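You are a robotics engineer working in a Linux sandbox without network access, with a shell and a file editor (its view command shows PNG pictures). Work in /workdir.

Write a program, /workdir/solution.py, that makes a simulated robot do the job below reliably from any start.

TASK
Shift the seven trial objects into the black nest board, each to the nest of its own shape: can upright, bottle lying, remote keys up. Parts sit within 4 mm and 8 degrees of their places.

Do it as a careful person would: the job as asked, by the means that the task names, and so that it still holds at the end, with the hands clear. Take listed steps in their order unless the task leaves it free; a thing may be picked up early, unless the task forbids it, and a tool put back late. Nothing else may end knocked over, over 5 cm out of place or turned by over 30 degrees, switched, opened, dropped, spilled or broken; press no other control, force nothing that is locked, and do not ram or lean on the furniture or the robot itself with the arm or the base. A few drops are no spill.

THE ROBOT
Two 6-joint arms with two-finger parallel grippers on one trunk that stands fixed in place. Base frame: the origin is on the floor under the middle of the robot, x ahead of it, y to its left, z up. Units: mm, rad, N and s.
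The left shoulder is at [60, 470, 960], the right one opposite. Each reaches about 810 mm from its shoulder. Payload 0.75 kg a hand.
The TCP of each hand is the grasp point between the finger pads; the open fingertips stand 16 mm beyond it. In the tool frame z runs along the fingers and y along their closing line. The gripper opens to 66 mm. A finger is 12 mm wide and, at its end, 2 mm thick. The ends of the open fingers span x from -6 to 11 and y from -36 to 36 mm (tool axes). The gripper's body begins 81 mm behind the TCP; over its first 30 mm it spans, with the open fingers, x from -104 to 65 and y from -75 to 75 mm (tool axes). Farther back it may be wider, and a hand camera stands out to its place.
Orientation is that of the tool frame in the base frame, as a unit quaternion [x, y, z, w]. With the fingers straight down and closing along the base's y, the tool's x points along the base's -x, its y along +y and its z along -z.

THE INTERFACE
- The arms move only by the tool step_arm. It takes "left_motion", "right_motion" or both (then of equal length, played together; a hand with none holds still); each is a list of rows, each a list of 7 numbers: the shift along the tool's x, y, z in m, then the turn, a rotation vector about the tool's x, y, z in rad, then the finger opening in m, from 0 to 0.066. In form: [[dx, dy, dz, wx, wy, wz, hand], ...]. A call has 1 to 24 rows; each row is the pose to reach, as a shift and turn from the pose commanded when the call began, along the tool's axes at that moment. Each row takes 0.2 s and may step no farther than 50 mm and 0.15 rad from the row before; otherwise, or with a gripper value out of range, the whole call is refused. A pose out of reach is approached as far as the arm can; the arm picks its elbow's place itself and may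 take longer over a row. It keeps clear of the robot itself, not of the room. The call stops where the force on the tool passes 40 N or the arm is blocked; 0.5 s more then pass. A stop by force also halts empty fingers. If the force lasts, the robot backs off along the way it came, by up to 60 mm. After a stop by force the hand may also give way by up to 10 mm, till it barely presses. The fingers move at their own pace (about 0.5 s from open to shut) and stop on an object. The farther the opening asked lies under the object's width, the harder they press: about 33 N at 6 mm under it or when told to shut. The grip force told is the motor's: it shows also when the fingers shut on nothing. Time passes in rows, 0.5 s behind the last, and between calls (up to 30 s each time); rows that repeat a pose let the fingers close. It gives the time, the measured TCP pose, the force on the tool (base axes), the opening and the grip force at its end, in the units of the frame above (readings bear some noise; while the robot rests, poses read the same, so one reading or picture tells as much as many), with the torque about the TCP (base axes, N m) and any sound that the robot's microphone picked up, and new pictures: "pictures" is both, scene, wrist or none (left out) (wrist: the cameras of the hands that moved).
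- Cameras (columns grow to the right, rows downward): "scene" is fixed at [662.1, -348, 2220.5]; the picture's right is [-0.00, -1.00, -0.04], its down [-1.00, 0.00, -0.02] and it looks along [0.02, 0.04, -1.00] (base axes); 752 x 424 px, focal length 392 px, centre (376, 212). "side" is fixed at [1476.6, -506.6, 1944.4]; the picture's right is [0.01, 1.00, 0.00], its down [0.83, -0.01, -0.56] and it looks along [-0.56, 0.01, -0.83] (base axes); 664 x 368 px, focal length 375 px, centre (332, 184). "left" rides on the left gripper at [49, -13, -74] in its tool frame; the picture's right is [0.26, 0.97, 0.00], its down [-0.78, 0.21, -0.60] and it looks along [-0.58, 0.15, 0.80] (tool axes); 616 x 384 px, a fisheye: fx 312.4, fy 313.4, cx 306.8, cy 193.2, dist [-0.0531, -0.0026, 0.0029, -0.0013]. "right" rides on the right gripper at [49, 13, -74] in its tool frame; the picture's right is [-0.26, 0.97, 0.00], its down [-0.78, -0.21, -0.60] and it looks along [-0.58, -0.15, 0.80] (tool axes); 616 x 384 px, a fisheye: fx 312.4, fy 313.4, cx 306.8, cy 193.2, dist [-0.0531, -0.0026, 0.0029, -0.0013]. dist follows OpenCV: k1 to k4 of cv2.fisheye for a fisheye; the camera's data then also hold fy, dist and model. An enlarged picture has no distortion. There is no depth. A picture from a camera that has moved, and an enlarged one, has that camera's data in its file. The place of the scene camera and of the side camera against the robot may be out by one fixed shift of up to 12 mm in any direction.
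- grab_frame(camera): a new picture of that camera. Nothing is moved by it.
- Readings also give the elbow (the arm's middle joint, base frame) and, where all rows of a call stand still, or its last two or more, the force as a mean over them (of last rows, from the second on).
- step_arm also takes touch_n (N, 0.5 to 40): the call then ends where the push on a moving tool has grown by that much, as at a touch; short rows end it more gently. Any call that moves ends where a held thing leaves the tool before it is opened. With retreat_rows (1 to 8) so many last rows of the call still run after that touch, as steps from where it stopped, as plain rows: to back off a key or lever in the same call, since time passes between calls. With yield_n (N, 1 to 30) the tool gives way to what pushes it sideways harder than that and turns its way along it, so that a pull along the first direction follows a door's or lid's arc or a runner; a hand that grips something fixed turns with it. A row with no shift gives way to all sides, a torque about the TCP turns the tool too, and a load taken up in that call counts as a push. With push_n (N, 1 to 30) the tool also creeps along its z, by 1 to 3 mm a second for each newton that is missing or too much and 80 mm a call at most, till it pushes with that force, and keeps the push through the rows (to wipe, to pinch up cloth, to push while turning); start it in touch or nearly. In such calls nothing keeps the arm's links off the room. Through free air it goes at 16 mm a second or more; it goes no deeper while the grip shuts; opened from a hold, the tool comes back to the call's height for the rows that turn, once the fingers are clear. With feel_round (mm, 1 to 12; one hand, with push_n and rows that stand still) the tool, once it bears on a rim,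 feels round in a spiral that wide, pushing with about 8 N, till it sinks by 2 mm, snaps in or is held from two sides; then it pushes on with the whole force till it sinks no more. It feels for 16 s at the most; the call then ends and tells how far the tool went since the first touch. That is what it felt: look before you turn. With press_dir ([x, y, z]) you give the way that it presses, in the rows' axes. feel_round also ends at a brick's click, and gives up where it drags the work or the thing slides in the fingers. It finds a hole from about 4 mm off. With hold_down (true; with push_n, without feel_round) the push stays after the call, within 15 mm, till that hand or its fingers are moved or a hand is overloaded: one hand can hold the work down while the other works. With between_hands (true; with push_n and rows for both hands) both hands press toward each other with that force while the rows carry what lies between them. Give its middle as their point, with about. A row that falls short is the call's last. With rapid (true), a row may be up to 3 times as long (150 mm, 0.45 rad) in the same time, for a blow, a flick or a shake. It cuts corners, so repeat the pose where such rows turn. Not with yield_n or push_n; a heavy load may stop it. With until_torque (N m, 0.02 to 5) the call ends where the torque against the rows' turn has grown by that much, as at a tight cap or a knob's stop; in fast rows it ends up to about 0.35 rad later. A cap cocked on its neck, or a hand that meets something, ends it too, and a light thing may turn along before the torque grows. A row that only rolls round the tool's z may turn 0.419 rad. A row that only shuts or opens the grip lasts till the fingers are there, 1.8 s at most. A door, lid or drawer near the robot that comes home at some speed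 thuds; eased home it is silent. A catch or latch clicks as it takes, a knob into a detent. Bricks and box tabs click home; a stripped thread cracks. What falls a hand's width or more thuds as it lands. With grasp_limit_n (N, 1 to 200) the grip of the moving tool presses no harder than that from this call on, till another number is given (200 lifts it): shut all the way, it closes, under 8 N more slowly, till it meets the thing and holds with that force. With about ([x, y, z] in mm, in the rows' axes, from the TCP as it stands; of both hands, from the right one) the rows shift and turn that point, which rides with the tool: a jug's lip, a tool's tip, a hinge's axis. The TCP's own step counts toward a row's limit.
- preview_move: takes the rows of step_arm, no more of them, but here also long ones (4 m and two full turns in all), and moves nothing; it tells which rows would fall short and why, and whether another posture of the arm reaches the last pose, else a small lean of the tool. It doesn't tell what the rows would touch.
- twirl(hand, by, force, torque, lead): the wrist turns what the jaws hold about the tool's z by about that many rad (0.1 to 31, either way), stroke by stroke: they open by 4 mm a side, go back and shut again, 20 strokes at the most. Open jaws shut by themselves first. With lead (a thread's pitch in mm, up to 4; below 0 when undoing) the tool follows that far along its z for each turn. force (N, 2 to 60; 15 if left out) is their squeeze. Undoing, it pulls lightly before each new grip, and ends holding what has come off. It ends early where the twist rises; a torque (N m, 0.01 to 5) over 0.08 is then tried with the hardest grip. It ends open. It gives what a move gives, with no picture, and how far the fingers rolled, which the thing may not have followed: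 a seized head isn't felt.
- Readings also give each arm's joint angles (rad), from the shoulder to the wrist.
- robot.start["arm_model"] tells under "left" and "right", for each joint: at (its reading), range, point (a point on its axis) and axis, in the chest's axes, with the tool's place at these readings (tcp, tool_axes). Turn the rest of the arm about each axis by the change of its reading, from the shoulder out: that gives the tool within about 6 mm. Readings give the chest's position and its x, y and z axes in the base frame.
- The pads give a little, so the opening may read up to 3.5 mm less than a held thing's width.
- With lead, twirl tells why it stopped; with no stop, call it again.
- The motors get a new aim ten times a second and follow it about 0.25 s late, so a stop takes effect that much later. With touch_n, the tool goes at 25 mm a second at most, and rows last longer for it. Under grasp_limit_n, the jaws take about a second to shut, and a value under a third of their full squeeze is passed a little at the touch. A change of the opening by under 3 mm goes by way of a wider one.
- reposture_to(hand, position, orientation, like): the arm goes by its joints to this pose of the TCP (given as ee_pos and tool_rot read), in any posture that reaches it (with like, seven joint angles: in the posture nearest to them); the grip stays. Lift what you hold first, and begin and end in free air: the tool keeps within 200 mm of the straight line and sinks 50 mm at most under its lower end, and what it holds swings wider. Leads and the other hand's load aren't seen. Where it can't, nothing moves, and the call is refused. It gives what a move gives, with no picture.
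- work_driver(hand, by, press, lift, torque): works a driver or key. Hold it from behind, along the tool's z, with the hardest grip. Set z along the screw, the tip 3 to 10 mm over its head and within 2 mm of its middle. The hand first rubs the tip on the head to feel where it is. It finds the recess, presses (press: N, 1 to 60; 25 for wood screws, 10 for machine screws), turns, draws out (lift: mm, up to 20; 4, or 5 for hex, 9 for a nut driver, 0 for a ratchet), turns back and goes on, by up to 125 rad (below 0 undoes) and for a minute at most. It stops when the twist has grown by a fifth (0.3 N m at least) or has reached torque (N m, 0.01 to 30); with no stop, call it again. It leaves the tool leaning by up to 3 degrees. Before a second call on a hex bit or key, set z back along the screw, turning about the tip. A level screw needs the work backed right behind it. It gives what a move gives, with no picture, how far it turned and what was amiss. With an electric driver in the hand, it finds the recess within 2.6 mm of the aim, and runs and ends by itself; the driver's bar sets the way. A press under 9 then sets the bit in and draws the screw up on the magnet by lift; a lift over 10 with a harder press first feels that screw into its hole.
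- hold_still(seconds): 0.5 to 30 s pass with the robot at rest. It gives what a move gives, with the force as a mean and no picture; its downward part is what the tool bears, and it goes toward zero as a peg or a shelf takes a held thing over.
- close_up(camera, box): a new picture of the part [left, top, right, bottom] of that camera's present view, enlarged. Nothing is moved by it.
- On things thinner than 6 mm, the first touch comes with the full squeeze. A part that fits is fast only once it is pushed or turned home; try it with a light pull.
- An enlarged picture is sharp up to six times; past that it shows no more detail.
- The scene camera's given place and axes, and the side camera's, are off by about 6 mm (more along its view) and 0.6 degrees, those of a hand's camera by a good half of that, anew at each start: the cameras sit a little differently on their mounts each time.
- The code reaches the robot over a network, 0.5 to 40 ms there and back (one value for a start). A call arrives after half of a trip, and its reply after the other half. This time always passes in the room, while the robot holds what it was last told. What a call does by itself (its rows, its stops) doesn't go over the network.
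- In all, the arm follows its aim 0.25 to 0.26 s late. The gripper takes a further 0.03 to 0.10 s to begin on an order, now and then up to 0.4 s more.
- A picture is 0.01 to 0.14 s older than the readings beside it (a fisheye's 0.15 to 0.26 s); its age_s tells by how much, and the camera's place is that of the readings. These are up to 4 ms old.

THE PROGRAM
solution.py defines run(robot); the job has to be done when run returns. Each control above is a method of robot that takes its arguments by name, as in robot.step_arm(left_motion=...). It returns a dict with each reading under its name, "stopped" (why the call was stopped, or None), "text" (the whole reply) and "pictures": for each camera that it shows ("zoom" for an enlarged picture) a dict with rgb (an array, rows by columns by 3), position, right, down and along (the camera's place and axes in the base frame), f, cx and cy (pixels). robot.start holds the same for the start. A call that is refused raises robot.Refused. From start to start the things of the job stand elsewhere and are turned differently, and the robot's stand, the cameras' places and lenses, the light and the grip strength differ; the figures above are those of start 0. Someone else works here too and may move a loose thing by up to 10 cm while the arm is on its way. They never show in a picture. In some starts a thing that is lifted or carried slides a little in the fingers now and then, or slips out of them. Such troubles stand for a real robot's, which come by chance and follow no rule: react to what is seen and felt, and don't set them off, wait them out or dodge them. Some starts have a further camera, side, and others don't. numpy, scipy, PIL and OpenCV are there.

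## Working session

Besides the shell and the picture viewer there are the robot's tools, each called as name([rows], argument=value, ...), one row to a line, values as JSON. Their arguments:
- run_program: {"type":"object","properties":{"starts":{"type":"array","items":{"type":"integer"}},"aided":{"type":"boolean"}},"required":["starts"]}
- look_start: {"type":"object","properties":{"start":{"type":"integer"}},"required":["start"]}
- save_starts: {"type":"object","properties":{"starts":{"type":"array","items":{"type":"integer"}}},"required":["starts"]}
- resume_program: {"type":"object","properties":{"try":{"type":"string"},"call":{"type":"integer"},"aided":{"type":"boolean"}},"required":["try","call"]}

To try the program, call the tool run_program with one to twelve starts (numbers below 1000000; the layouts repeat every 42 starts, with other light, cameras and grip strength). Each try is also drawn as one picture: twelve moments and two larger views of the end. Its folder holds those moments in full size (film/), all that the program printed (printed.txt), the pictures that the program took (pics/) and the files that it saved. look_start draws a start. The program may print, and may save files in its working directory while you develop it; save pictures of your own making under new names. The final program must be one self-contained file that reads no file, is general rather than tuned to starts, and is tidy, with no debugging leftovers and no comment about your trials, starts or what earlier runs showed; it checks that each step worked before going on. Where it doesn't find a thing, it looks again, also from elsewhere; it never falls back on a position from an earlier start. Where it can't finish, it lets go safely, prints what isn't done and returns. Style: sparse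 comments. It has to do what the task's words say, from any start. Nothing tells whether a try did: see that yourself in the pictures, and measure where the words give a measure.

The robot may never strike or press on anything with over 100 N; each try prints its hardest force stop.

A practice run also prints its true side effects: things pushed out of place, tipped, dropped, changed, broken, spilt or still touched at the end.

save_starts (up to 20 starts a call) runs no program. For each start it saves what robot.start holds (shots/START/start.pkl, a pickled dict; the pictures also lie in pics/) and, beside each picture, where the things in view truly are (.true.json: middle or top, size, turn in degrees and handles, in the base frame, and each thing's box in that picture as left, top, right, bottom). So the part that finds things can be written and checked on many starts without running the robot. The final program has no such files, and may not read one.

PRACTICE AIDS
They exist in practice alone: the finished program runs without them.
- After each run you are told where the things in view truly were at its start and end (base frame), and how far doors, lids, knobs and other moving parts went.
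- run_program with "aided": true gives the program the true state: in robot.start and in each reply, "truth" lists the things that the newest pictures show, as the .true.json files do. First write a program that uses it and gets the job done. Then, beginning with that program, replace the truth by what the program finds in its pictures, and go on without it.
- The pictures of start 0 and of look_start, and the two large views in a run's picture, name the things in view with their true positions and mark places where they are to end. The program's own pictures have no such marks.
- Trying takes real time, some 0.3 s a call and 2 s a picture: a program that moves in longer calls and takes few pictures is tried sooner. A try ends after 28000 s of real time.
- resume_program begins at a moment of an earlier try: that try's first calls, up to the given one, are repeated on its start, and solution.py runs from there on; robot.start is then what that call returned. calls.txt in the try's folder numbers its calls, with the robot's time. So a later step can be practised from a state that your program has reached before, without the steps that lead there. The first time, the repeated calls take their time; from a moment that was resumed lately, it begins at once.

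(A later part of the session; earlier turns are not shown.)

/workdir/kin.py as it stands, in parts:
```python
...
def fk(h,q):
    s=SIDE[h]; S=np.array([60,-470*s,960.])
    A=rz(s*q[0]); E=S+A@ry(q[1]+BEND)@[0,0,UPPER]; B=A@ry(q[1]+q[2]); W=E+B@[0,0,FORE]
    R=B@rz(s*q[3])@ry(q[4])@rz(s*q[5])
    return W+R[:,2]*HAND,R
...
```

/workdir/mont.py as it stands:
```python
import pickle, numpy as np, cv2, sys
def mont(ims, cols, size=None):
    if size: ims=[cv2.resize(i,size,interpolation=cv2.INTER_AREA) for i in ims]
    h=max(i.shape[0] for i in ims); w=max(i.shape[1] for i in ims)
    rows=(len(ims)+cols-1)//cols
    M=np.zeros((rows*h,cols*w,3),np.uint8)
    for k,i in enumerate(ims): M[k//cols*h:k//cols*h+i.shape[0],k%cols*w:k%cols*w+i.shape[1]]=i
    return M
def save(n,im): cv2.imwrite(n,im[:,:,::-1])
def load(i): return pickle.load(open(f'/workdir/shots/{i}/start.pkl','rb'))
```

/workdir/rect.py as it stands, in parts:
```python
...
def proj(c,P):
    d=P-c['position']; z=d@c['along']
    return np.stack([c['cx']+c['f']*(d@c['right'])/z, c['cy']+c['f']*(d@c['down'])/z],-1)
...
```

View /workdir/v/a.png

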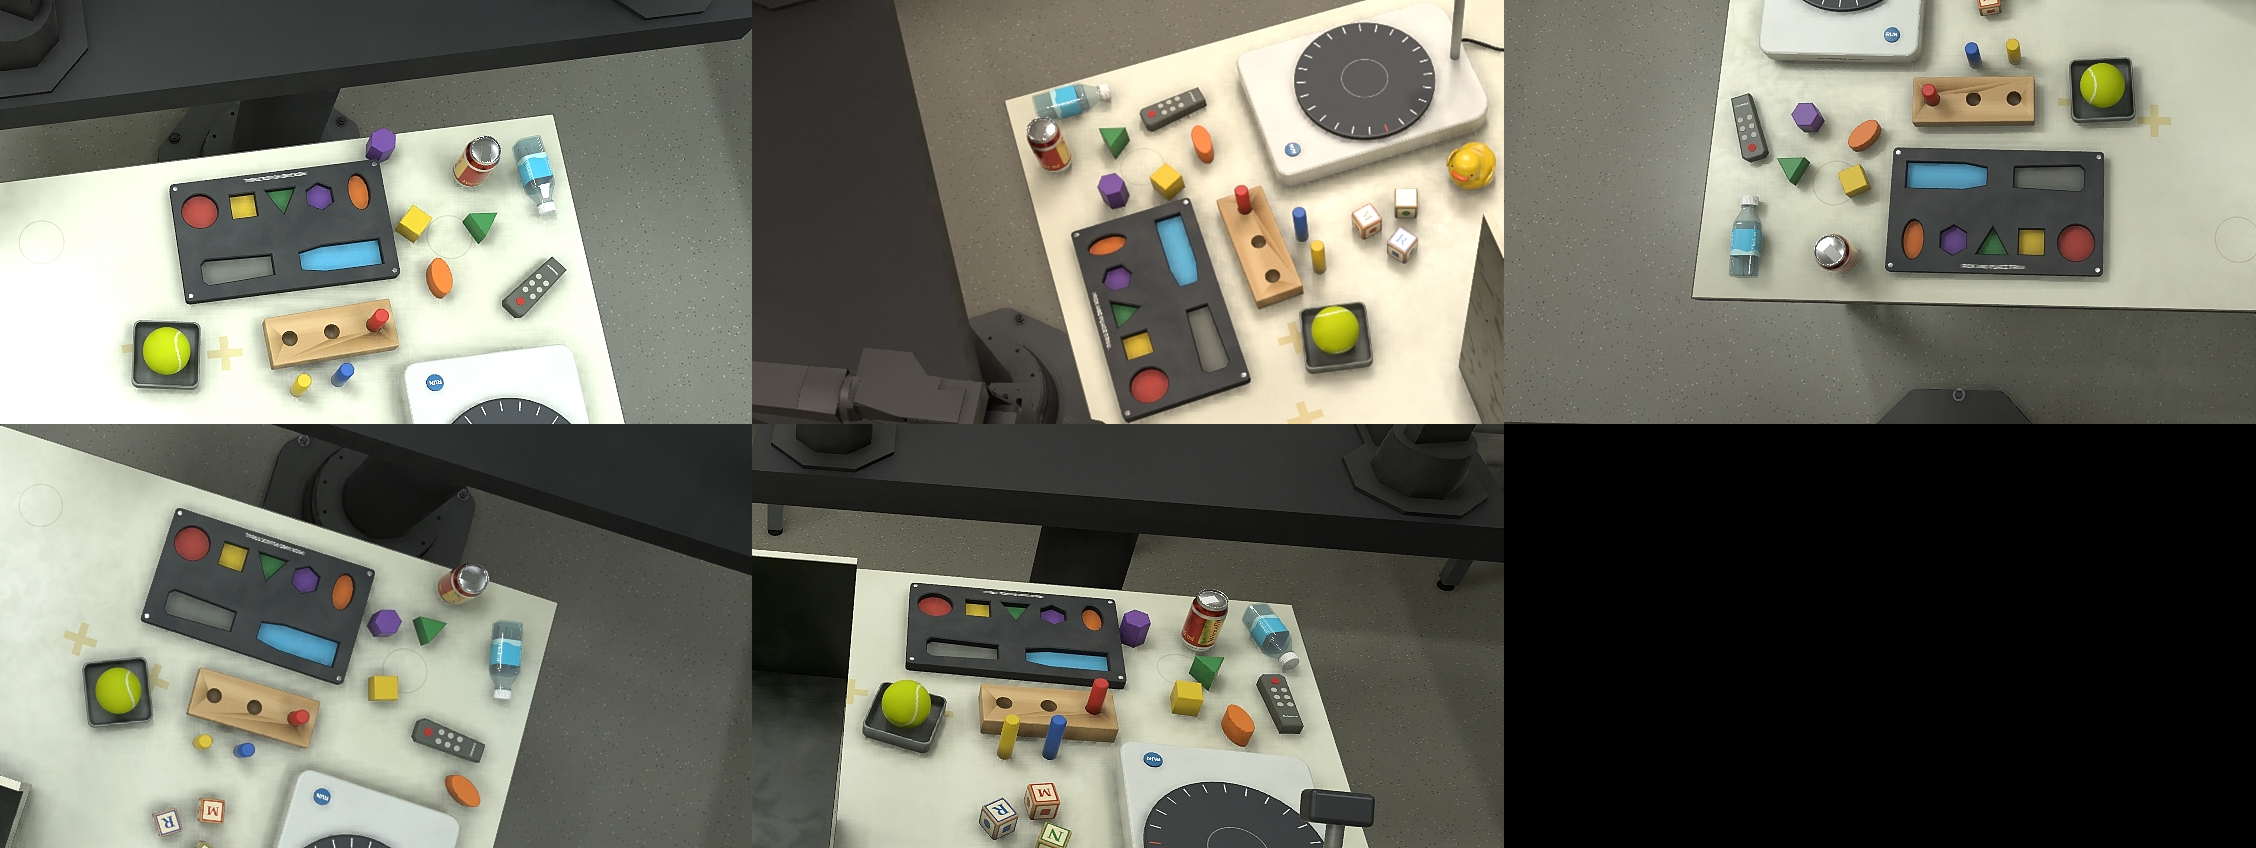

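```bash
mkdir -p /workdir/src; cd /workdir; cat > src/a_geometry.py <<'E'
"""Moves the seven trial objects into their nests in the black board.

Units are mm and rad. Poses are 4x4 matrices in the base frame.
"""
import cv2
import numpy as np
from scipy.spatial import ConvexHull
from scipy.spatial.transform import Rotation

# ---------------------------------------------------------------- geometry

X, Y, Z = np.eye(3)
DEG = np.pi / 180


def spin(vector):
    return cv2.Rodrigues(np.array(vector, float))[0]


def turn_of(rot):
    return Rotation.from_matrix(rot).as_rotvec()


def rot_y(a):
    c, s = np.cos(a), np.sin(a)
    return np.array([[c, 0, s], [0, 1, 0], [-s, 0, c]])


def rot_z(a):
    c, s = np.cos(a), np.sin(a)
    return np.array([[c, -s, 0], [s, c, 0], [0, 0, 1]])


def frame(pos=(0, 0, 0), rot=np.eye(3)):
    pose = np.eye(4)
    pose[:3, :3], pose[:3, 3] = rot, pos
    return pose


def inverse(pose):
    return frame(-pose[:3, :3].T @ pose[:3, 3], pose[:3, :3].T)


def place(pose, points):
    return np.asarray(points, float) @ pose[:3, :3].T + pose[:3, 3]


def shifted(pose, shift):
    return frame(pose[:3, 3] + shift, pose[:3, :3])


def twisted(pose, twist):
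    return frame(pose[:3, 3] + twist[:3], spin(twist[3:]) @ pose[:3, :3])


def twist_to(start, end):
    return np.r_[end[:3, 3] - start[:3, 3], turn_of(end[:3, :3] @ start[:3, :3].T)]


def norm(v):
    return np.linalg.norm(v, axis=-1)


def angle(a, b):
    return np.arccos(np.clip(a @ b / (norm(a) * norm(b)), -1, 1))


def spread(*sigmas):
    return np.diag(np.square(np.array(sigmas, float)))


def ring(n, rx, ry=None, phase=0.0):
    a = phase + np.arange(n) * 2 * np.pi / n
    return np.c_[rx * np.cos(a), (ry or rx) * np.sin(a)]


def mirrored(half):
    """Counter-clockwise outline from its y > 0 half, listed from +x to -x."""
    half = np.array(half, float)
    return np.r_[half, half[::-1] * [1, -1]]


def at_height(outline, *heights):
    return np.vstack([np.c_[outline, np.full(len(outline), z)] for z in heights])


def outward(outline):
    side = np.roll(outline, -1, 0) - outline
    return side[:, ::-1] * [1, -1] / norm(side)[:, None]


def grown(outline, by):
    after = outward(outline)
    before = np.roll(after, 1, 0)
    return outline + by * (after + before) / (1 + (after * before).sum(1))[:, None]


def beyond(outline, points):
    """How far 2D points lie outside a convex counter-clockwise outline."""
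    normals = outward(outline)
    return (points @ normals.T - (normals * outline).sum(1)).max(-1)


class Solid:
    """A convex body."""

    def __init__(self, corners):
        self.corners = np.array(corners, float)
        self.planes = np.unique(ConvexHull(self.corners).equations.round(4), axis=0)

    def gap(self, pose, points):
        local = (points - pose[:3, 3]) @ pose[:3, :3]
        return (local @ self.planes[:, :3].T + self.planes[:, 3]).max(-1)

    def hides(self, pose, eye, points, margin):
        start = place(inverse(pose), eye)
        height = self.planes[:, :3] @ start + self.planes[:, 3] - margin
        rate = (points - eye) @ pose[:3, :3] @ self.planes[:, :3].T
        t = -height / np.where(abs(rate) < 1e-9, 1e-9, rate)
        enter = np.where(rate < 0, t, 0).max(1, initial=0)
        return enter < np.where(rate >= 0, t, 1).min(1, initial=1)
E
cat > src/b_vision.py <<'E'
from a_geometry import *
# ---------------------------------------------------------------- pictures

RED, ORANGE, YELLOW, GREEN, CYAN, PURPLE, DARK, BRIGHT, ANY = range(9)
HUES = {RED: (2, 15), ORANGE: (22, 13), YELLOW: (46, 17), GREEN: (136, 45), CYAN: (200, 28), PURPLE: (261, 35)}


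def tints(rgb):
    """For each pixel, how much it is of each colour, and how dark or bright."""
    hsv = cv2.cvtColor(rgb.reshape(1, -1, 3), cv2.COLOR_RGB2HSV)[0]
    vivid = np.clip((hsv[:, 1] * hsv[:, 2] / (hsv[:, 2] + 0.06) - 0.12) / 0.17, 0, 1)
    layers = [vivid * np.clip((width - abs((hsv[:, 0] - hue + 180) % 360 - 180)) / (0.4 * width), 0, 1)
              for hue, width in HUES.values()]
    light = np.log(rgb.reshape(-1, 3).mean(1) + 0.08)
    return np.stack(layers + [-light, light], -1).reshape(rgb.shape[:-1] + (8,))


class View:
    """An undistorted picture, white-balanced on the table, with the camera's pose."""

    def __init__(self, picture, pose=None):
        rgb = picture['rgb'].astype(np.float32) / 255
        some = rgb[::5, ::5].reshape(-1, 3)
        pale = some[(some.min(1) > 0.72 * some.max(1)) & (some.max(1) > 0.5) & (some.max(1) < 0.98)]
        if len(pale) > 200:
            rgb /= np.median(pale / pale.mean(1, keepdims=True), 0)
        self.rgb = cv2.GaussianBlur(rgb, (0, 0), 0.7)
        self.f, self.middle = picture['f'], np.array([picture['cx'], picture['cy']]) - 0.5
        self.size = np.array(rgb.shape[1::-1])
        self.pose = camera_pose(picture) if pose is None else pose
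        self._layers = None

    @property
    def eye(self):
        return self.pose[:3, 3]

    @property
    def layers(self):
        if self._layers is None:
            self._layers = tints(self.rgb)
        return self._layers

    def project(self, points):
        local = (points - self.eye) @ self.pose[:3, :3]
        return self.middle + self.f * local[..., :2] / np.maximum(local[..., 2:], 1.0)

    def ground(self, pixels, z):
        rays = np.c_[(pixels - self.middle) / self.f, np.ones(len(pixels))] @ self.pose[:3, :3].T
        return self.eye + rays * ((z - self.eye[2]) / np.minimum(rays[:, 2], -1e-3))[:, None]

    def shows(self, pixels, margin=3):
        return ((pixels > margin) & (pixels < self.size - 1 - margin)).all(-1)

    def read(self, pixels):
        grid = pixels.reshape(len(pixels), -1, 2).astype(np.float32)
        return cv2.remap(self.rgb, grid, None, cv2.INTER_LINEAR, borderMode=cv2.BORDER_REPLICATE)

    def blobs(self, colour, z):
        """Middles and areas of the patches of a colour, taken to lie at height z."""
        mask = cv2.morphologyEx((self.layers[..., colour] > 0.5).astype(np.uint8), cv2.MORPH_OPEN, np.ones((2, 2)))
        _, _, stats, middles = cv2.connectedComponentsWithStats(mask)
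        points = self.ground(middles[1:], z)
        depth = (points - self.eye) @ self.pose[:3, 2]
        return points, stats[1:, 4] * (depth / self.f) ** 2 * depth / (self.eye[2] - z)

    def outline(self, corners, kind, step=6):
        """Points round the silhouette of a convex shape: place, outward normal in the picture, kind."""
        if ((corners - self.eye) @ self.pose[:3, 2]).min() < 8:
            return np.zeros((0, 6))
        flat = self.project(corners)
        order = cv2.convexHull(flat.astype(np.float32), returnPoints=False)[:, 0]
        side = np.roll(flat[order], -1, 0) - flat[order]
        length = norm(side) + 1e-9
        ends = np.cumsum(length)
        count = int(np.clip(ends[-1] / step, 10, 400))
        along = (np.arange(count) + 0.5) * ends[-1] / count
        k = np.searchsorted(ends, along)
        back = ((ends[k] - along) / length[k])[:, None]
        points = back * corners[order[k]] + (1 - back) * corners[np.roll(order, -1)[k]]
        return np.c_[points, side[k, ::-1] * [1, -1] / length[k, None], np.full(count, kind)]

    def within(self, corners, points, margin=0.0):
        hull = cv2.convexHull(self.project(corners).astype(np.float32))[:, 0].astype(float)
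        return beyond(hull, self.project(points)) < -margin if len(hull) > 2 else np.zeros(len(points), bool)

    def edges(self, samples, reach):
        """For each outline point, the offset in pixels to the nearest fitting edge, and whether there is one."""
        pitch = max(1.0, reach / 14)
        half = int(np.ceil(reach / pitch)) + 3
        t = np.arange(-half, half + 1) * pitch
        normal, kind = samples[:, 3:5], samples[:, 5].astype(int)
        line = self.project(samples[:, :3])[:, None] + t[:, None] * normal[:, None]
        aside = (normal[:, ::-1] * [1.5, -1.5])[:, None]
        rgb = (self.read(line) + self.read(line + aside) + self.read(line - aside)) / 3
        level = np.take_along_axis(tints(rgb), np.minimum(kind, BRIGHT)[:, None, None], 2)[..., 0]
        step = (level[:, 1:-5] + level[:, 2:-4] - level[:, 4:-2] - level[:, 5:-1]) / 2
        step = np.where((kind < DARK)[:, None], step / 0.3, step / 0.13)
        slope = norm(rgb[:, 2:] - rgb[:, :-2])
        contrast = (slope / (norm(rgb[:, 1:-1]) + 0.15))[:, 2:-2] / 0.07
        step = np.where((kind == ANY)[:, None], contrast, step) * self.shows(line[:, 3:-3])
        best = (np.sqrt(np.maximum(step, 0)) * np.exp(-0.7 * (t[3:-3] / reach) ** 2)).argmax(1)
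        rows = np.arange(len(best))
        found = step[rows, best] > 1
        best = best + 1 + np.stack([slope[rows, best + k] for k in (1, 2, 3)]).argmax(0)
        a, b, c = (slope[rows, best + k] for k in (-1, 0, 1))
        return t[best + 1] + pitch * np.clip((c - a) / np.maximum(4 * b - 2 * a - 2 * c, 1e-6), -0.5, 0.5), found


def camera_pose(picture):
    axes = np.column_stack([picture[k] for k in ('right', 'down', 'along')])
    return frame(picture['position'], spin(turn_of(axes)))


class Item:
    """A shape to be fitted to a picture: where it is expected, and how surely (None: fixed)."""

    def __init__(self, shape, pose, doubt=None):
        self.shape, self.prior, self.pose, self.doubt = shape, pose, pose, doubt
        self.seen, self.match, self.error = 0, 0.0, doubt


def visible(view, item, screens):
    samples = item.shape.samples(view, item.pose)
    samples = samples[view.shows(view.project(samples[:, :3]))]
    for solid, pose, margin in screens:
        samples = samples[~solid.hides(pose, view.eye, samples[:, :3], margin)]
    return samples


def fit(view, items, reaches, doubt=None, screens=()):
    """Moves the items, and the camera if it is in doubt, till their outlines lie on the picture's edges.

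    Returns the covariance left in the camera's pose.
    """
    camera = Item(None, view.pose, doubt)
    free = [m for m in [camera] + items if m.doubt is not None]
    slot = {id(m): slice(6 * k, 6 * k + 6) for k, m in enumerate(free)}
    prior = np.zeros((6 * len(free),) * 2)
    for m in free:
        prior[slot[id(m)], slot[id(m)]] = np.linalg.inv(m.doubt)
    for reach in reaches:
        rows, offsets, counts = [np.zeros((0, len(prior)))], [np.zeros(0)], []
        for item in items:
            others = [(m.shape.solid, m.pose, 1.0) for m in items if m is not item and m.shape.solid]
            samples = visible(view, item, list(screens) + others)
            item.seen = len(samples)
            if item.seen:
                offset, found = view.edges(samples, reach)
                points, normal = samples[found, :3], samples[found, 3:5]
                local = (points - view.eye) @ view.pose[:3, :3]
                pull = np.c_[normal, -(normal * local[:, :2]).sum(1) / local[:, 2]] * view.f / local[:, 2:]
                pull = pull @ view.pose[:3, :3].T
                jac = np.zeros((len(points), len(prior)))
                for m, sign in ((camera, -1), (item, 1)):
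                    if m.doubt is not None:
                        jac[:, slot[id(m)]] = sign * np.c_[pull, np.cross(points - m.pose[:3, 3], pull)]
                rows.append(jac)
                offsets.append(offset[found])
            counts.append(len(offsets[-1]) if item.seen else 0)
        jac, offset = np.vstack(rows), np.concatenate(offsets)
        drift = np.concatenate([twist_to(m.pose, m.prior) for m in free] + [[]])
        change, noise = np.zeros(len(prior)), max(1.5, reach / 5)
        for scale in (reach, reach / 2, reach / 4, reach / 5):
            weight = 1 / (1 + ((offset - jac @ change) / max(scale, 1.2)) ** 2) ** 2 / noise ** 2
            info = prior + jac.T @ (jac * weight[:, None])
            change = np.linalg.solve(info, prior @ drift + jac.T @ (weight * offset))
        for m in free:
            m.pose = twisted(m.pose, change[slot[id(m)]])
        view.pose = camera.pose
    error = np.linalg.inv(info)
    for m in free:
        m.error = error[slot[id(m)], slot[id(m)]]
    for item, left in zip(items, np.split(offset - jac @ change, np.cumsum(counts))):
        item.match = (abs(left) < 0.6 * reaches[-1]).sum() / max(item.seen, 1)
    return camera.error
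E
cat > dev.py <<'E'
import sys, glob, pickle, numpy as np, cv2
sys.path.insert(0,'/workdir/src'); np.set_printoptions(precision=2,suppress=True,linewidth=170)
from mont import *
def overlay(view,samples,k=1,gamma=0.75):
    im=(255*np.clip(view.rgb,0,1)**gamma).astype(np.uint8)
    if k!=1: im=cv2.resize(im,None,fx=k,fy=k,interpolation=cv2.INTER_CUBIC)
    if len(samples):
        off,ok=view.edges(samples,4)
        for p,o,f in zip(view.project(samples[:,:3]),off,ok):
            c=(0,255,0) if f and abs(o)<2 else (255,0,255)
            cv2.circle(im,tuple(((p+.5)*k*16-8).astype(int)),16,c,-1,cv2.LINE_AA,4)
    return im
E
cat > ba_board.py <<'E'
from dev import *
from b_vision import *
TABLE=750.
P0=dict(H=16,floor=4,lip=13,L=154,W=90,gap=1.5,rim=2.5,xr=-45,yo=118,yh=60,yt=4,yc=-52,yk=-116,xt=-45,side=40.8,xb=50,yb=75,xm=50,ym=-75,sx=83,sy=147,sz=17,
        bw=18,bs=28,bn=10.5,bl=57.5,mw=18,mt=14,mc=6,mf=6,ml=50,hexr=20,oa=27,ob=14,cube=17,canr=25)
class Board:
    solid=None
    def __init__(s,p):
        s.p=p; g=lambda k:p[k]
        t=p['side']; h=t*0.75**.5
        R=rot_z(-np.pi/2)[:2,:2].T
        s.nests=[(ring(16,p['oa'],p['ob'])+[p['xr'],p['yo']],ORANGE),(ring(6,p['hexr'])+[p['xr'],p['yh']],PURPLE),
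          (np.array([[h/2,0],[-h/2,t/2],[-h/2,-t/2]])+[p['xt'],p['yt']],GREEN),(ring(4,p['cube']*2**.5,phase=np.pi/4)+[p['xr'],p['yc']],YELLOW),(ring(32,p['canr'])+[p['xr'],p['yk']],RED),
          (mirrored([[p['bl'],p['bn']],[p['bs'],p['bw']],[-p['bl'],p['bw']]])@R+[p['xb'],p['yb']],CYAN),
          (mirrored([[p['ml'],p['mw']-p['mf']],[p['ml']-p['mc'],p['mw']],[-p['ml'],p['mt']]])@R+[p['xm'],p['ym']],BRIGHT)]
        a=ring(16,5); s.out=np.vstack([a+[sx*(p['W']-5),sy*(p['L']-5)] for sx in(1,-1) for sy in (1,-1)])
    def parts(s):
        p=s.p; out=[]
        for o,c in s.nests: out.append(([at_height(grown(o,p['gap']),p['floor']),at_height(grown(o,p['gap']),p['lip']),at_height(grown(o,p['rim']),p['H'])],c))
        out.append(([at_height(s.out,0,p['H'])],DARK))
        for a in (1,-1):
            for b in (1,-1): out.append(([at_height(ring(12,3.3)+[a*p['sx'],b*p['sy']],p['sz'])],BRIGHT))
        return out
    def samples(s,view,pose):
        S=[]
        for k,(loops,c) in enumerate(s.parts()):
            loops=[place(pose,l) for l in loops]
            for i,l in enumerate(loops):
                a=view.outline(l,c); keep=np.ones(len(a),bool)
                for j,m in enumerate(loops):
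                    if j!=i and len(a): keep&=view.within(m,a[:,:3])
                S.append(a[keep])
                if i==2 and len(a):
                    a=a[~view.within(loops[1],a[:,:3],-3.5)].copy(); a[:,5]=DARK; S.append(a)
        return np.vstack(S)
def finger(w,sgn): return Solid([[x,sgn*(w/2+y),z] for x,y,z in [(-3,0,16),(9,0,16),(-3,2,16),(9,2,16),(-25,4,-45),(30,4,-45),(-25,27,-45),(30,27,-45),(-28,4,-65),(32,4,-65),(-28,27,-65),(32,27,-65)]])
def tool(r,h): return frame(r[h+'_ee_pos'],Rotation.from_quat(r[h+'_tool_rot']).as_matrix())
def coarse(view,B,pose):
    pts=[(place(pose,at_height(o.mean(0)+(o-o.mean(0))*k,8)),c) for o,c in B.nests[:6] for k in (.3,.7)]
    best=(-1,)
    g=np.arange(-9,9.1,0.75)*DEG; p0=view.pose
    for a in g:
        for b in g:
            view.pose=frame(p0[:3,3],p0[:3,:3]@spin([a,b,0])); sc=0
            for P,c in pts:
                u=view.project(P); k=view.shows(u); u=u[k].astype(int); sc+=view.layers[u[:,1],u[:,0],c].sum()/len(P)
            if sc>best[0]: best=(sc,view.pose)
    view.pose=best[1]; return best[0]
if __name__=='__main__':
    B=Board(P0); D=[]
    for f in sorted(glob.glob('runs/007_*/log.pkl')):
        L=pickle.load(open(f,'rb')); T={t['name']:np.array(t['centre']) for t in L[0][2]['truth']}
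        pose=frame(T['peg board']*[1,1,0]+[-167,-30,TABLE])
        for t,c,r in L:
            if t not in('wrist','scene','side'): continue
            v=View(r['pictures']['zoom']); read=v.pose; scr=[]
            if t=='wrist':
                rel=inverse(read)@tool(last,c['h']) if 0 else None
                from kin import fk
                p,R=fk(c['h'],c['q']); rel=inverse(read)@frame(p,R)
            sc=coarse(v,B,pose) if t=='wrist' else coarse(v,B,pose)
            it=Item(B,pose)
            for re in ([40,30,20],[12,8],[5,4,4]):
                if t=='wrist': scr=[(finger(c['w']*1000,s),v.pose@rel,3) for s in (1,-1)]
                fit(v,[it],re,spread(15,15,15,.1,.1,.1) if t=='wrist' else spread(15,15,15,.02,.02,.02),scr)
            print(f[9:17],t,c and c['h'],round(sc,1),it.seen,round(it.match,2),twist_to(read,v.pose)*[1,1,1,1/DEG,1/DEG,1/DEG])
            D.append(dict(f=f,t=t,c=c,v=v,read=read,pose=pose,scr=scr,match=it.match,seen=it.seen,rel=rel if t=='wrist' else None)); v._layers=None
    pickle.dump(D,open('ba_views.pkl','wb'))
E
time python3 ba_board.py | awk 'NR%3==0'
```

```text
start1/l wrist right 4.0 246 0.65 [-4.   22.36 -5.22 -2.18  0.83 -0.12]
start1/l wrist right 12.0 575 0.77 [-6.76  0.14 -6.11  1.15  0.87  0.2 ]
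start1/l wrist left 1.5 202 0.25 [-17.19 -37.51 -12.69  -2.77  -4.3   -1.  ]
start18/ side None 6.8 212 0.76 [-17.29  10.04  19.28  -0.14   0.03   0.13]
start18/ wrist right 2.5 352 0.72 [-2.51 11.31  1.25 -4.86 -0.14  1.31]
start18/ wrist left 1.0 172 0.22 [ 10.07  -2.77 -12.9   -6.97   0.31  -8.08]
start38/ scene None 10.1 293 0.96 [-26.01  13.54 -14.83   0.38  -0.82   0.33]
start38/ wrist right 10.3 660 0.94 [-6.53 10.47 -2.14  0.5   0.68 -0.2 ]
start38/ wrist left 10.7 302 0.86 [-8.41 10.7   2.21 -3.21  0.03  3.05]
start38/ wrist left 6.3 352 0.87 [-16.64  15.31  -3.61  -4.17  -2.25   1.19]
start4/l wrist right 7.5 273 0.9 [ 1.43  8.81  1.09  1.38  0.71 -6.75]
start4/l wrist right 0.2 472 0.12 [-39.94  38.53  75.35  12.67   2.51  -5.72]
start4/l wrist right 9.7 550 0.86 [-4.46 17.31 -0.88  1.3  -1.23 -6.2 ]
start4/l wrist right 8.3 600 0.92 [-16.67  16.11  -4.64   1.83  -1.98  -6.38]
start4/l wrist right 2.0 366 0.85 [-14.89  21.93  -4.82   2.23  -3.71  -6.09]
start4/l wrist right 7.6 558 0.81 [-8.62 19.17 -2.08  3.37 -2.17 -5.71]
start4/l wrist left 2.5 57 0.89 [ -5.67 -14.07   9.84   8.21  -1.64  -0.34]
start4/l wrist left 2.5 132 0.79 [-6.64  4.81 -1.    5.1  -1.43 -0.15]
start4/l wrist left 0.0 0 0.0 [  0.     0.     0.     0.82 -11.5   -5.39]
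start4/l wrist left 8.3 186 0.85 [-4.36  9.49 -3.37  4.86 -0.4  -0.88]
start4/l wrist left 10.7 196 0.84 [-2.28  7.48 -0.91  4.57  0.15 -1.33]
start4/l wrist left 2.7 85 0.89 [ -6.9  -14.94  24.34   9.65  -0.68   0.12]
start7/l wrist right 11.4 496 0.89 [-6.83  8.69  9.29 -0.54  0.87  0.96]
start7/l wrist right 2.0 251 0.43 [-10.33   2.11 -21.7   -3.31  -1.48  -0.42]
start7/l wrist right 9.7 588 0.77 [-4.47  4.06  6.96 -1.02  0.07  0.6 ]
start7/l wrist right 7.3 437 0.85 [-3.42  5.04  7.25 -1.48  0.78  0.74]
start7/l wrist right 6.2 461 0.79 [-8.94  2.47  2.78 -0.4   0.92  1.12]
start7/l wrist right 5.7 492 0.91 [-1.56 12.88  4.31 -0.53  1.71  0.68]
start7/l wrist left 0.5 103 0.21 [-1.01  0.   -0.48 -4.96  4.16 -6.33]
start7/l wrist left 8.4 241 0.78 [-4.51 12.04  3.53  1.97 -1.72 -2.52]
start7/l wrist left 5.3 148 0.77 [ 1.06  9.85 12.8   3.02 -0.85 -2.5 ]
start7/l wrist left 0.0 0 0.0 [  0.     0.     0.     1.23 -11.28  -5.76]
start7/l wrist left 1.0 29 0.34 [-24.59  23.27  30.4   -5.64  11.96   6.31]
start7/l wrist left 4.6 88 0.77 [-4.44  2.56 11.45  2.98 -2.04 -2.57]
real	1m49.864s
user	1m43.744s
sys	0m3.994s
```

```bash
cd /workdir; cat > ba2.py <<'E'
from ba_board import *
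from scipy.optimize import least_squares
from scipy.sparse import lil_matrix
D=[d for d in pickle.load(open('ba_views.pkl','rb')) if d['match']>0.72 and d['seen']>230]
print(len(D))
P=dict(P0); keys=[k for k in P if k not in('L','cube')]
for rnd in range(3):
    B=Board(P); obs=[]
    for d in D:
        v=d['v']; O=[]
        for k,(loops,c) in enumerate(B.parts()):
            loops=[place(d['pose'],l) for l in loops]
            for i,l in enumerate(loops):
                a=v.outline(l,c,7); 
                if not len(a): continue
                keep=np.ones(len(a),bool)
                for j,m in enumerate(loops):
                    if j!=i: keep&=v.within(m,a[:,:3],0.7)
                if i==2:
                    k2=~v.within(loops[1],a[:,:3],-3.5); a[k2,5]=DARK; keep|=k2
                a=a[keep]; a=a[v.shows(v.project(a[:,:3]))]
                for s,p,m in d['scr']: a=a[~s.hides(p,v.eye,a[:,:3],m)]
                if len(a):
                    o,f=v.edges(a,(6,4,3)[rnd]); u=(v.project(a[:,:3])+o[:,None]*a[:,3:5])[f]
                    if len(u): O.append((k,i,u))
        obs.append(O)
    base=[d['v'].pose for d in D]
    def res(x):
        p=dict(P); p.update(zip(keys,x)); parts=Board(p).parts(); out=[]
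        for n,(d,O) in enumerate(zip(D,obs)):
            v=d['v']; v.pose=twisted(base[n],x[len(keys)+6*n:][:6]*[1,1,1,.005,.005,.005])
            for k,i,u in O:
                q=v.project(place(d['pose'],parts[k][0][i])); h=q[cv2.convexHull(q.astype(np.float32),returnPoints=False)[:,0]]
                out.append(beyond(h,u))
        return np.concatenate(out)
    x=np.r_[[P[k] for k in keys],np.zeros(6*len(D))].astype(float)
    cnt=np.cumsum([0]+[sum(len(u) for k,i,u in O) for O in obs])
    for it in range(3):
        r=res(x); J=np.zeros((len(r),len(x)))
        for j in range(len(keys)):
            y=x.copy(); y[j]+=.02; J[:,j]=(res(y)-r)/.02
        for j in range(6):
            y=x.copy(); y[len(keys)+j::6]+=.02; g=(res(y)-r)/.02
            for n in range(len(D)): J[cnt[n]:cnt[n+1],len(keys)+6*n+j]=g[cnt[n]:cnt[n+1]]
        w=1/(1+(r/0.8)**2)**2; H=J.T@(J*w[:,None])+np.eye(len(x))*.05; x-=np.linalg.solve(H,J.T@(w*r))
    r=res(x); P.update(zip(keys,x)); print(np.median(abs(r)),(abs(r)<1).mean())
print({k:round(float(v),2) for k,v in P.items()})
pickle.dump(P,open('board_params.pkl','wb'))
B=Board(P); E=[d for d in D if d['t']=='wrist']
save('v/a.png',mont([overlay(d['v'],visible(d['v'],Item(B,d['pose']),d['scr'])) for d in (E[1],E[12],E[25])],3))
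E
time python3 ba2.py
```

```text
54
0.18871266456103797 0.8343656675146555
0.12025055806883955 0.8919385039913275
0.1058360554997364 0.9511440940012369
{'H': 15.72, 'floor': 6.02, 'lip': 13.65, 'L': 154.0, 'W': 89.33, 'gap': 0.93, 'rim': 2.61, 'xr': -43.7, 'yo': 117.32, 'yh': 59.62, 'yt': 3.93, 'yc': -51.77, 'yk': -115.41, 'xt': -43.79, 'side': 40.62, 'xb': 49.76, 'yb': 74.55, 'xm': 49.8, 'ym': -74.63, 'sx': 81.61, 'sy': 146.22, 'sz': 16.3, 'bw': 18.0, 'bs': 25.34, 'bn': 12.0, 'bl': 57.27, 'mw': 17.94, 'mt': 13.94, 'mc': 5.98, 'mf': 5.96, 'ml': 49.71, 'hexr': 19.92, 'oa': 26.89, 'ob': 14.0, 'cube': 17.0, 'canr': 24.93}
real	1m27.836s
user	1m23.844s
sys	0m2.139s
```

View /workdir/v/a.png

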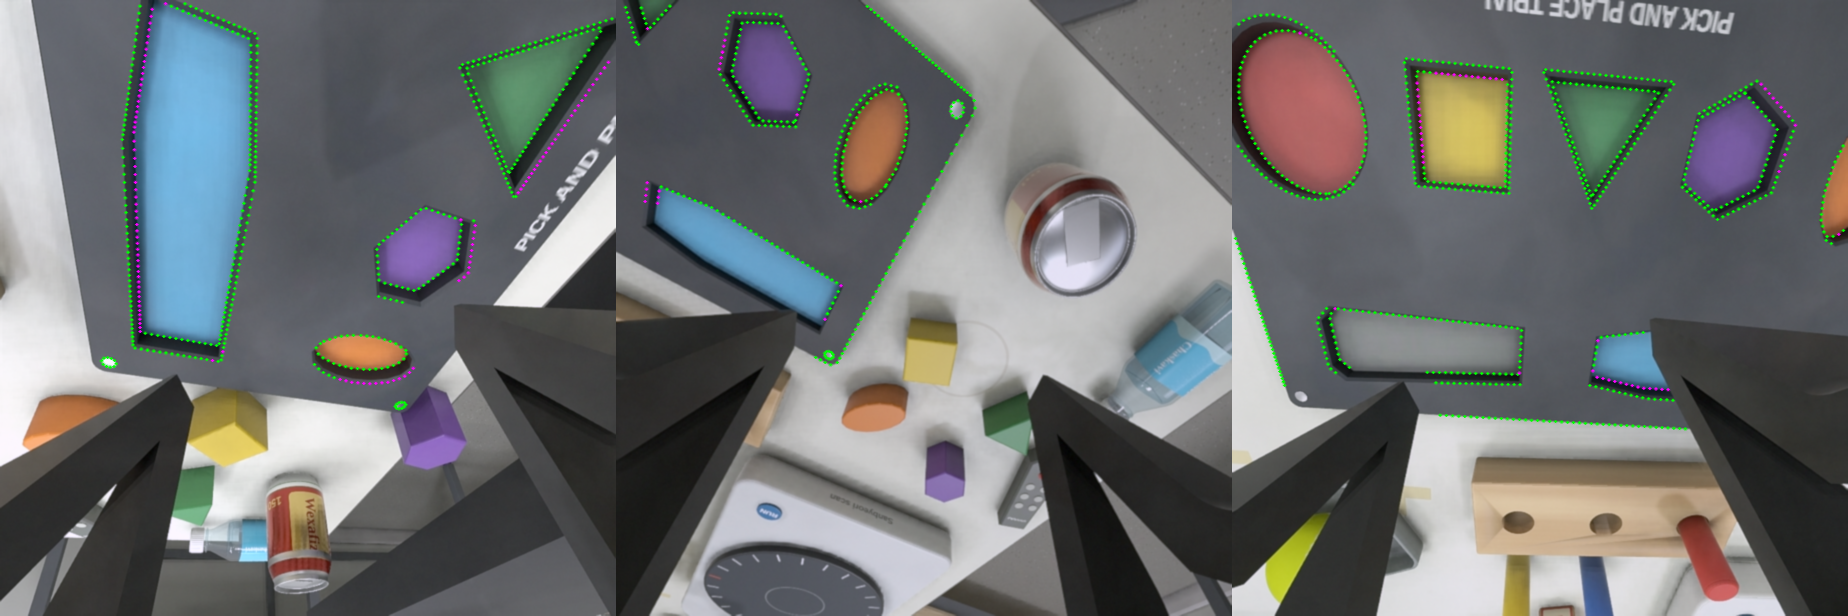

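```bash
cd /workdir; cat > src/c_shapes.py <<'E'
from b_vision import *
# ---------------------------------------------------------------- shapes

TABLE = 750.0
BOARD_TOP, NEST_FLOOR = 16.0, 6.0


def line_points(loop, outs, normals, others, kind, step=2.5):
    """Points along a closed 3D loop: place, tangent, outward way, the two faces' normals, kind."""
    rows = []
    for a, b, out, n, m in zip(loop, np.roll(loop, -1, 0), *np.broadcast_arrays(outs, normals, others, loop)[:3]):
        count = max(1, round(norm(b - a) / step))
        rows += [np.r_[a + (b - a) * (k + 0.5) / count, (b - a) / norm(b - a), out, n, m, kind] for k in range(count)]
    return np.array(rows)


def disc(x, y, z, radius, kind):
    outline = ring(12, radius)
    return line_points(at_height(outline + [x, y], z), at_height(outward(outline), 0), Z, Z, kind)


class Shape:
    """A trial object: convex parts seen by their silhouettes, and lines on its faces."""

    def __init__(self, name, colour, parts, lines, symmetry):
        self.name, self.colour, self.parts, self.symmetry = name, colour, parts, symmetry
        self.lines = np.vstack(lines)
        self.solid = Solid(np.vstack([corners for corners, _ in parts]))
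        self.height = np.ptp(self.solid.corners[:, 2])

    def samples(self, view, pose):
        parts = [(place(pose, corners), kind) for corners, kind in self.parts]
        found = []
        for corners, kind in parts:
            rim = view.outline(corners, kind)
            for other, _ in parts:
                if other is not corners and len(rim):
                    rim = rim[~view.within(other, rim[:, :3], -1)]
            found.append(rim)
        points = place(pose, self.lines[:, :3])
        tangent, out, first, second = (self.lines[:, k:k + 3] @ pose[:3, :3].T for k in (3, 6, 9, 12))
        sight = (view.eye - points) / norm(view.eye - points)[:, None]
        facing = np.minimum((first * sight).sum(1), (second * sight).sum(1)) > 0.15
        flat = view.project(points)
        normal = (view.project(points + tangent) - flat)[:, ::-1] * [1, -1]
        facing &= norm(normal) > 0.2
        normal *= (np.sign((normal * (view.project(points + out) - flat)).sum(1)) / (norm(normal) + 1e-9))[:, None]
        return np.vstack(found + [np.c_[points, normal, self.lines[:, 15]][facing]])


def bevelled(outline, low, high, bevel):
    return np.r_[at_height(outline, low + bevel, high - bevel), at_height(grown(outline, -bevel), low, high)]


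def block(name, colour, outline, height, symmetry, bevel=0.7):
    sides = at_height(outward(outline), 0)
    lines = []
    for z in (1, -1):
        rim = at_height(grown(outline, -bevel / 2), z * (height - bevel) / 2)
        lines.append(line_points(rim, sides, sides, z * Z, ANY))
    if len(outline) < 8:
        for corner, a, b in zip(outline, sides, np.roll(sides, 1, 0)):
            edge = at_height(corner[None], 2 - height / 2, height / 2 - 2)
            lines.append(line_points(edge, a - b, a, b, ANY, 5.0))
    return Shape(name, colour, [(bevelled(outline, -height / 2, height / 2, bevel), colour)], lines, symmetry)


def make_can(r=25., rt=21.5, zt=44., zs=32., rb=20., zb=-38., ri=21.3, zi=44., rm=23.6, zm=38.):
    profile = [(rb, -44), (r, zb), (r, zs), (rm, zm), (rt, zt)]
    body = np.vstack([at_height(ring(32, r), z) for r, z in profile])
    return Shape('can', RED, [(body, ANY)], [disc_fine(ri, zi)], 0)


def disc_fine(radius, z):
    outline = ring(48, radius)
    return line_points(at_height(outline, z), at_height(outward(outline), 0), Z, Z, ANY)


def section(x, half, corner):
    """A rounded square across the x axis."""
    arcs = ring(24, corner, phase=np.pi / 24)
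    return np.c_[np.full(24, x), arcs + np.sign(arcs) * (half - corner)]


def make_bottle(c=9., e=3., hb=15., xs=25.5, xn=41., rn=8.5, rc=10.5, xc=46., l0=-24., l1=13., h=18.):
    body = np.vstack([section(-57.5, hb, c * hb / 18), section(-57.5 + e, h, c), section(xs, h, c), section(xn, rn, rn)])
    cap = np.vstack([section(xc, rc, rc), section(57.5, rc, rc)])
    sides = np.c_[np.zeros(24), outward(section(0, h, c)[:, 1:])]
    label = [line_points(section(l0, h, c), -X, sides, sides, ANY), line_points(section(l1, h, c), X, sides, sides, ANY)]
    return Shape('bottle', CYAN, [(body, ANY), (cap, ANY)], label, 1)


REMOTE = mirrored([(50, 12), (44, 18), (-50, 14)])


def make_remote(top=8., b=1.2, zk=9.3, xr=33.5, rr=5.7, x0=15., dx=14.5, yk=7., rk=4.2, low=-9.5):
    keys = [disc(x0 - k * dx, y, zk, rk, BRIGHT) for k in range(3) for y in (-yk, yk)]
    return Shape('remote', RED, [(bevelled(REMOTE, low, top, b), ANY)], keys + [disc(xr, 0, zk, rr, RED)], 1)


SQUARE, TRIANGLE, HEXAGON, OVAL = ring(4, 24.04, phase=np.pi / 4), ring(3, 23.55), ring(6, 20), ring(16, 27, 14)
BOTTLE = mirrored([(57.5, 12), (25.5, 18), (-57.5, 18)])
SHAPES = {s.name: s for s in (
    make_can(), make_bottle(), make_remote(),
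    block('cube', YELLOW, SQUARE, 34, 4), block('three-sided prism', GREEN, TRIANGLE, 36, 3),
    block('six-sided prism', PURPLE, HEXAGON, 42, 6), block('oval block', ORANGE, OVAL, 30, 2))}


class Board:
    """The nest board; its origin is on the table under its middle, its long side along y."""

    solid = None
    nests = {
        'can': (ring(32, 25), frame([-44, -116, 0]), RED),
        'cube': (SQUARE, frame([-44, -52, 0]), YELLOW),
        'three-sided prism': (TRIANGLE, frame([-49.9, 4, 0]), GREEN),
        'six-sided prism': (HEXAGON, frame([-44, 60, 0]), PURPLE),
        'oval block': (OVAL, frame([-44, 118, 0]), ORANGE),
        'bottle': (BOTTLE, frame([50, 75, 0], rot_z(-np.pi / 2)), CYAN),
        'remote': (REMOTE, frame([50, -75, 0], rot_z(-np.pi / 2)), BRIGHT),
    }
    slab = Solid(at_height(np.vstack([ring(16, 5) + [x, y] for x in (-85, 85) for y in (-150, 150)]), 0, BOARD_TOP))

    def __init__(self):
        self.loops = [([place(pose, at_height(grown(outline, by), z))
                        for by, z in ((1.0, NEST_FLOOR), (1.0, BOARD_TOP - 2.2), (2.7, BOARD_TOP - 0.1))], colour)
                      for outline, pose, colour in self.nests.values()]
        self.plain = [(at_height(ring(12, 3.3) + [x, y], 16.4), BRIGHT) for x in (-82, 82) for y in (-147, 147)]
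        self.plain.append((self.slab.corners, DARK))

    def samples(self, view, pose):
        found = [view.outline(place(pose, corners), kind) for corners, kind in self.plain]
        for loops, colour in self.loops:
            loops = [place(pose, loop) for loop in loops]
            for loop in loops:
                rim = view.outline(loop, colour)
                if len(rim):
                    others = [view.within(other, rim[:, :3]) for other in loops if other is not loop]
                    found.append(rim[others[0] & others[1]])
            if len(rim):
                rim = rim[~view.within(loops[1], rim[:, :3], -3.5)]
                found.append(np.c_[rim[:, :5], np.full(len(rim), DARK)])
        return np.vstack(found)
E
cat > ba_obj.py <<'E'
from dev import *
from c_shapes import *
from ba_board import finger, tool
import inspect
NM={'mini can':'can','mini bottle':'bottle','mini remote':'remote','wooden cube':'cube'}
def true_pose(t):
    n=NM.get(t['name'],t['name']); a=t['yaw']*DEG; c=np.array(t['centre'],float); c[2]=TABLE+SHAPES[n].height/2 if n!='remote' else 759.5
    if n=='bottle': a+=np.pi
    if n in('oval block','six-sided prism','three-sided prism'): a+=np.pi/2
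    if n=='three-sided prism': c-=rot_z(a)@[5.9,0,0]
    return n,frame(c,rot_z(a))
if __name__=='__main__':
    B=Board(); D=pickle.load(open('ba_views.pkl','rb')); V=[]; ims=[]
    for d in D:
        if d['t']!='wrist' or d['match']<0.72 or d['seen']<130: continue
        L=pickle.load(open(d['f'],'rb')); T=dict(true_pose(t) for t in L[0][2]['truth'] if NM.get(t['name'],t['name']) in SHAPES)
        v=d['v']; b=Item(B,d['pose']); fit(v,[b],[6,4],spread(15,15,15,.1,.1,.1),d['scr'])
        its=[Item(SHAPES[n],p,spread(8,8,.1,.001,.001,.1)) for n,p in T.items()]
        for it in its: fit(v,[it],[30,20,12,8,5,4],None,d['scr']+[(m.shape.solid,m.pose,2) for m in its if m is not it])
        fit(v,[b]+its,[5,4,4],spread(15,15,15,.1,.1,.1),d['scr'])
        V.append((d,its))
        if d['c']['h']=='left':
            print(d['f'][9:17],' | '.join('%s %d %.2f %s'%(it.shape.name[:4],it.seen,it.match,(twist_to(it.prior,it.pose)*[1,1,1,1,1,1/DEG])[[0,1,5]].round(1)) for it in its if it.seen>30))
    pickle.dump([(d['v'],d['scr'],[(i.shape.name,i.pose,i.seen,i.match) for i in its]) for d,its in V],open('ba_objs.pkl','wb'))
E
time python3 ba_obj.py | head -14
```

```text
start1/l can 108 0.76 [-3.9  9.2  1.4] | bott 119 0.59 [-0.9 11.9  2.9] | remo 68 0.99 [-2.5 10.1 -0.2] | cube 48 1.00 [-3.2 10.1  0.5] | thre 59 0.90 [-2.4 10.2 -0.6] | six- 66 1.00 [-3.9  9.9 -1.2] | oval 57 1.00 [-3.2 10.2 -0.4]
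start1/l can 38 0.55 [-6.1  7.1  0.2] | cube 83 0.98 [-3.8  9.9 -0.1] | thre 49 0.82 [-2.8 12.6 -0. ] | six- 54 0.98 [-3.7 10.6 -0.6] | oval 50 1.00 [-3.5  9.9 -0.5]
start1/l can 59 0.66 [-4.5 12.   0.2] | bott 154 0.66 [-8.9  9.9  0.3] | remo 164 0.94 [-2.9  8.9  0.2] | cube 75 0.99 [-3.9 10.   0.3] | thre 55 0.75 [-3.4 10.  -0.3]
start18/ can 130 0.72 [-4.3 10.3 -0.8] | cube 51 1.00 [-2.5 10.6  0.7] | thre 65 0.66 [-2.7 10.4  0.4] | six- 77 0.88 [-3.7  9.4  1. ]
start38/ can 128 0.56 [-2.6 11.8  1.7] | cube 64 1.00 [-3.9 10.7 -0.1] | oval 58 1.00 [-3.  10.3 -0.6]
start38/ can 96 0.93 [-3.6 12.1 -3.5] | bott 159 0.66 [-4.3 10.6 -0.1] | remo 140 0.36 [ -2.    4.2 -11. ] | cube 43 1.00 [-4.2 10.4  0.1] | thre 54 0.98 [-4.  10.1  0.5] | six- 93 0.95 [-2.9  9.7 -0.7]
start38/ can 119 0.67 [-3.   8.  -1.5] | bott 40 0.93 [-8.6 12.  -1.2] | remo 108 0.89 [-3.1 12.1  0. ] | cube 49 1.00 [-3.5 10.2  0.1] | thre 47 0.85 [-3.  10.7 -0.1] | six- 61 0.82 [-2.4 10.1  0.8] | oval 55 0.96 [-3.1 10.  -0.4]
start4/l can 47 0.60 [-3.6 11.3 -0.9] | bott 119 0.68 [-7.9 10.4 -0. ] | cube 72 0.92 [-3.5  9.8  0.5] | thre 50 0.86 [-3.8 10.1  1.2] | six- 67 0.76 [-3.4 10.3  1.1]
start4/l can 51 0.59 [-3.3 12.5  0.4] | bott 120 0.65 [-8.1 10.7  0. ] | cube 72 0.92 [-3.6 10.2  0.4] | thre 51 0.88 [-3.9 10.6  0.9] | six- 67 0.79 [-3.5 10.6  0.5]
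start4/l can 110 0.82 [-2.7 12.  -2.4] | bott 156 0.31 [-6.   8.   7.4] | remo 65 1.00 [-2.7 11.2  0.6] | cube 45 1.00 [-3.  10.4  0.6] | thre 51 0.96 [-3.8 10.6  0.6] | six- 63 0.75 [-3.6 10.4  0.2]
start4/l can 36 0.75 [-4.9  9.6  0.5] | bott 172 0.13 [2.2 1.8 5. ] | remo 125 0.98 [-2.7  9.8  0.7] | thre 57 0.98 [-4.  10.5  0. ] | six- 81 0.86 [-3.7 10.4  1.9]
start4/l can 37 0.81 [-5.4  9.7  0.1] | bott 180 0.15 [1.4 0.1 3.2] | remo 108 0.94 [-3.5 10.6  0.6] | thre 58 0.97 [-4.  10.6  0.1] | six- 82 0.82 [-3.7 10.6  1.2]
start4/l can 34 0.59 [-5.4  8.9  2.6] | remo 180 0.58 [-4.6 -4.8  1.7] | cube 58 1.00 [-3.8 10.2  0.3] | thre 74 0.99 [-3.8 10.5  0.4] | six- 84 0.92 [-3.9 10.6 -0. ]
start4/l bott 169 0.49 [-5.5 11.1 -0.4] | remo 177 0.55 [-4.1 -4.7  0.2] | cube 46 1.00 [-3.6 10.3  0.6] | thre 43 0.98 [-4.4 10.7  0.7] | six- 91 0.91 [-4.  10.4  0.7]
real	0m33.438s
user	0m43.083s
sys	0m3.331s
```

```bash
cd /workdir; cat > ba_obj2.py <<'E'
from ba_obj import *
B=Board(); D=pickle.load(open('ba_views.pkl','rb')); V=[]
for d in D:
    if d['t']!='wrist' or d['match']<0.72 or d['seen']<130: continue
    L=pickle.load(open(d['f'],'rb')); T=dict(true_pose(t) for t in L[0][2]['truth'] if NM.get(t['name'],t['name']) in SHAPES)
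    v=d['v']; sh=np.array([3.5,-10.2,0]); v.pose=shifted(v.pose,sh); scr=[(s,shifted(p,sh),m) for s,p,m in d['scr']]
    b=Item(B,shifted(d['pose'],sh))
    its=[Item(SHAPES[n],p,spread(.6,.6,.1,.001,.001,.02)) for n,p in T.items()]
    fit(v,[b]+its[3:],[6,4,4],spread(15,15,15,.1,.1,.1),scr)
    V.append((v,scr,{i.shape.name:i.pose for i in its}))
pickle.dump(V,open('ba_objs.pkl','wb'))
E
python3 ba_obj2.py; cat > show_obj.py <<'E'
from ba_obj import *
V=pickle.load(open('ba_objs.pkl','rb')); ims=[]
def crop(v,it,scr,size=360):
    u=v.project(place(it.pose,it.shape.solid.corners)); lo,hi=u.min(0),u.max(0); c=(lo+hi)/2; r=(hi-lo).max()/2+6; k=size/2/r
    im=overlay(v,visible(v,it,scr),k); M=np.float32([[1,0,size/2-c[0]*k],[0,1,size/2-c[1]*k]]); return cv2.warpAffine(im,M,(size,size))
if __name__=='__main__':
  for n in ('can','bottle','remote'):
    c=[]
    for v,scr,T in V:
        it=Item(SHAPES[n],T[n]); s=len(visible(v,it,scr)); u=v.project(place(it.pose,it.shape.solid.corners))
        c.append((s*v.shows(u).mean()**2,v,it,scr))
    c.sort(key=lambda a:-a[0])
    ims+=[crop(*a[1:]) for a in c[:10:2]]
  save('v/a.png',mont(ims,5))
E
python3 show_obj.py
```

```text
(no output)
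```

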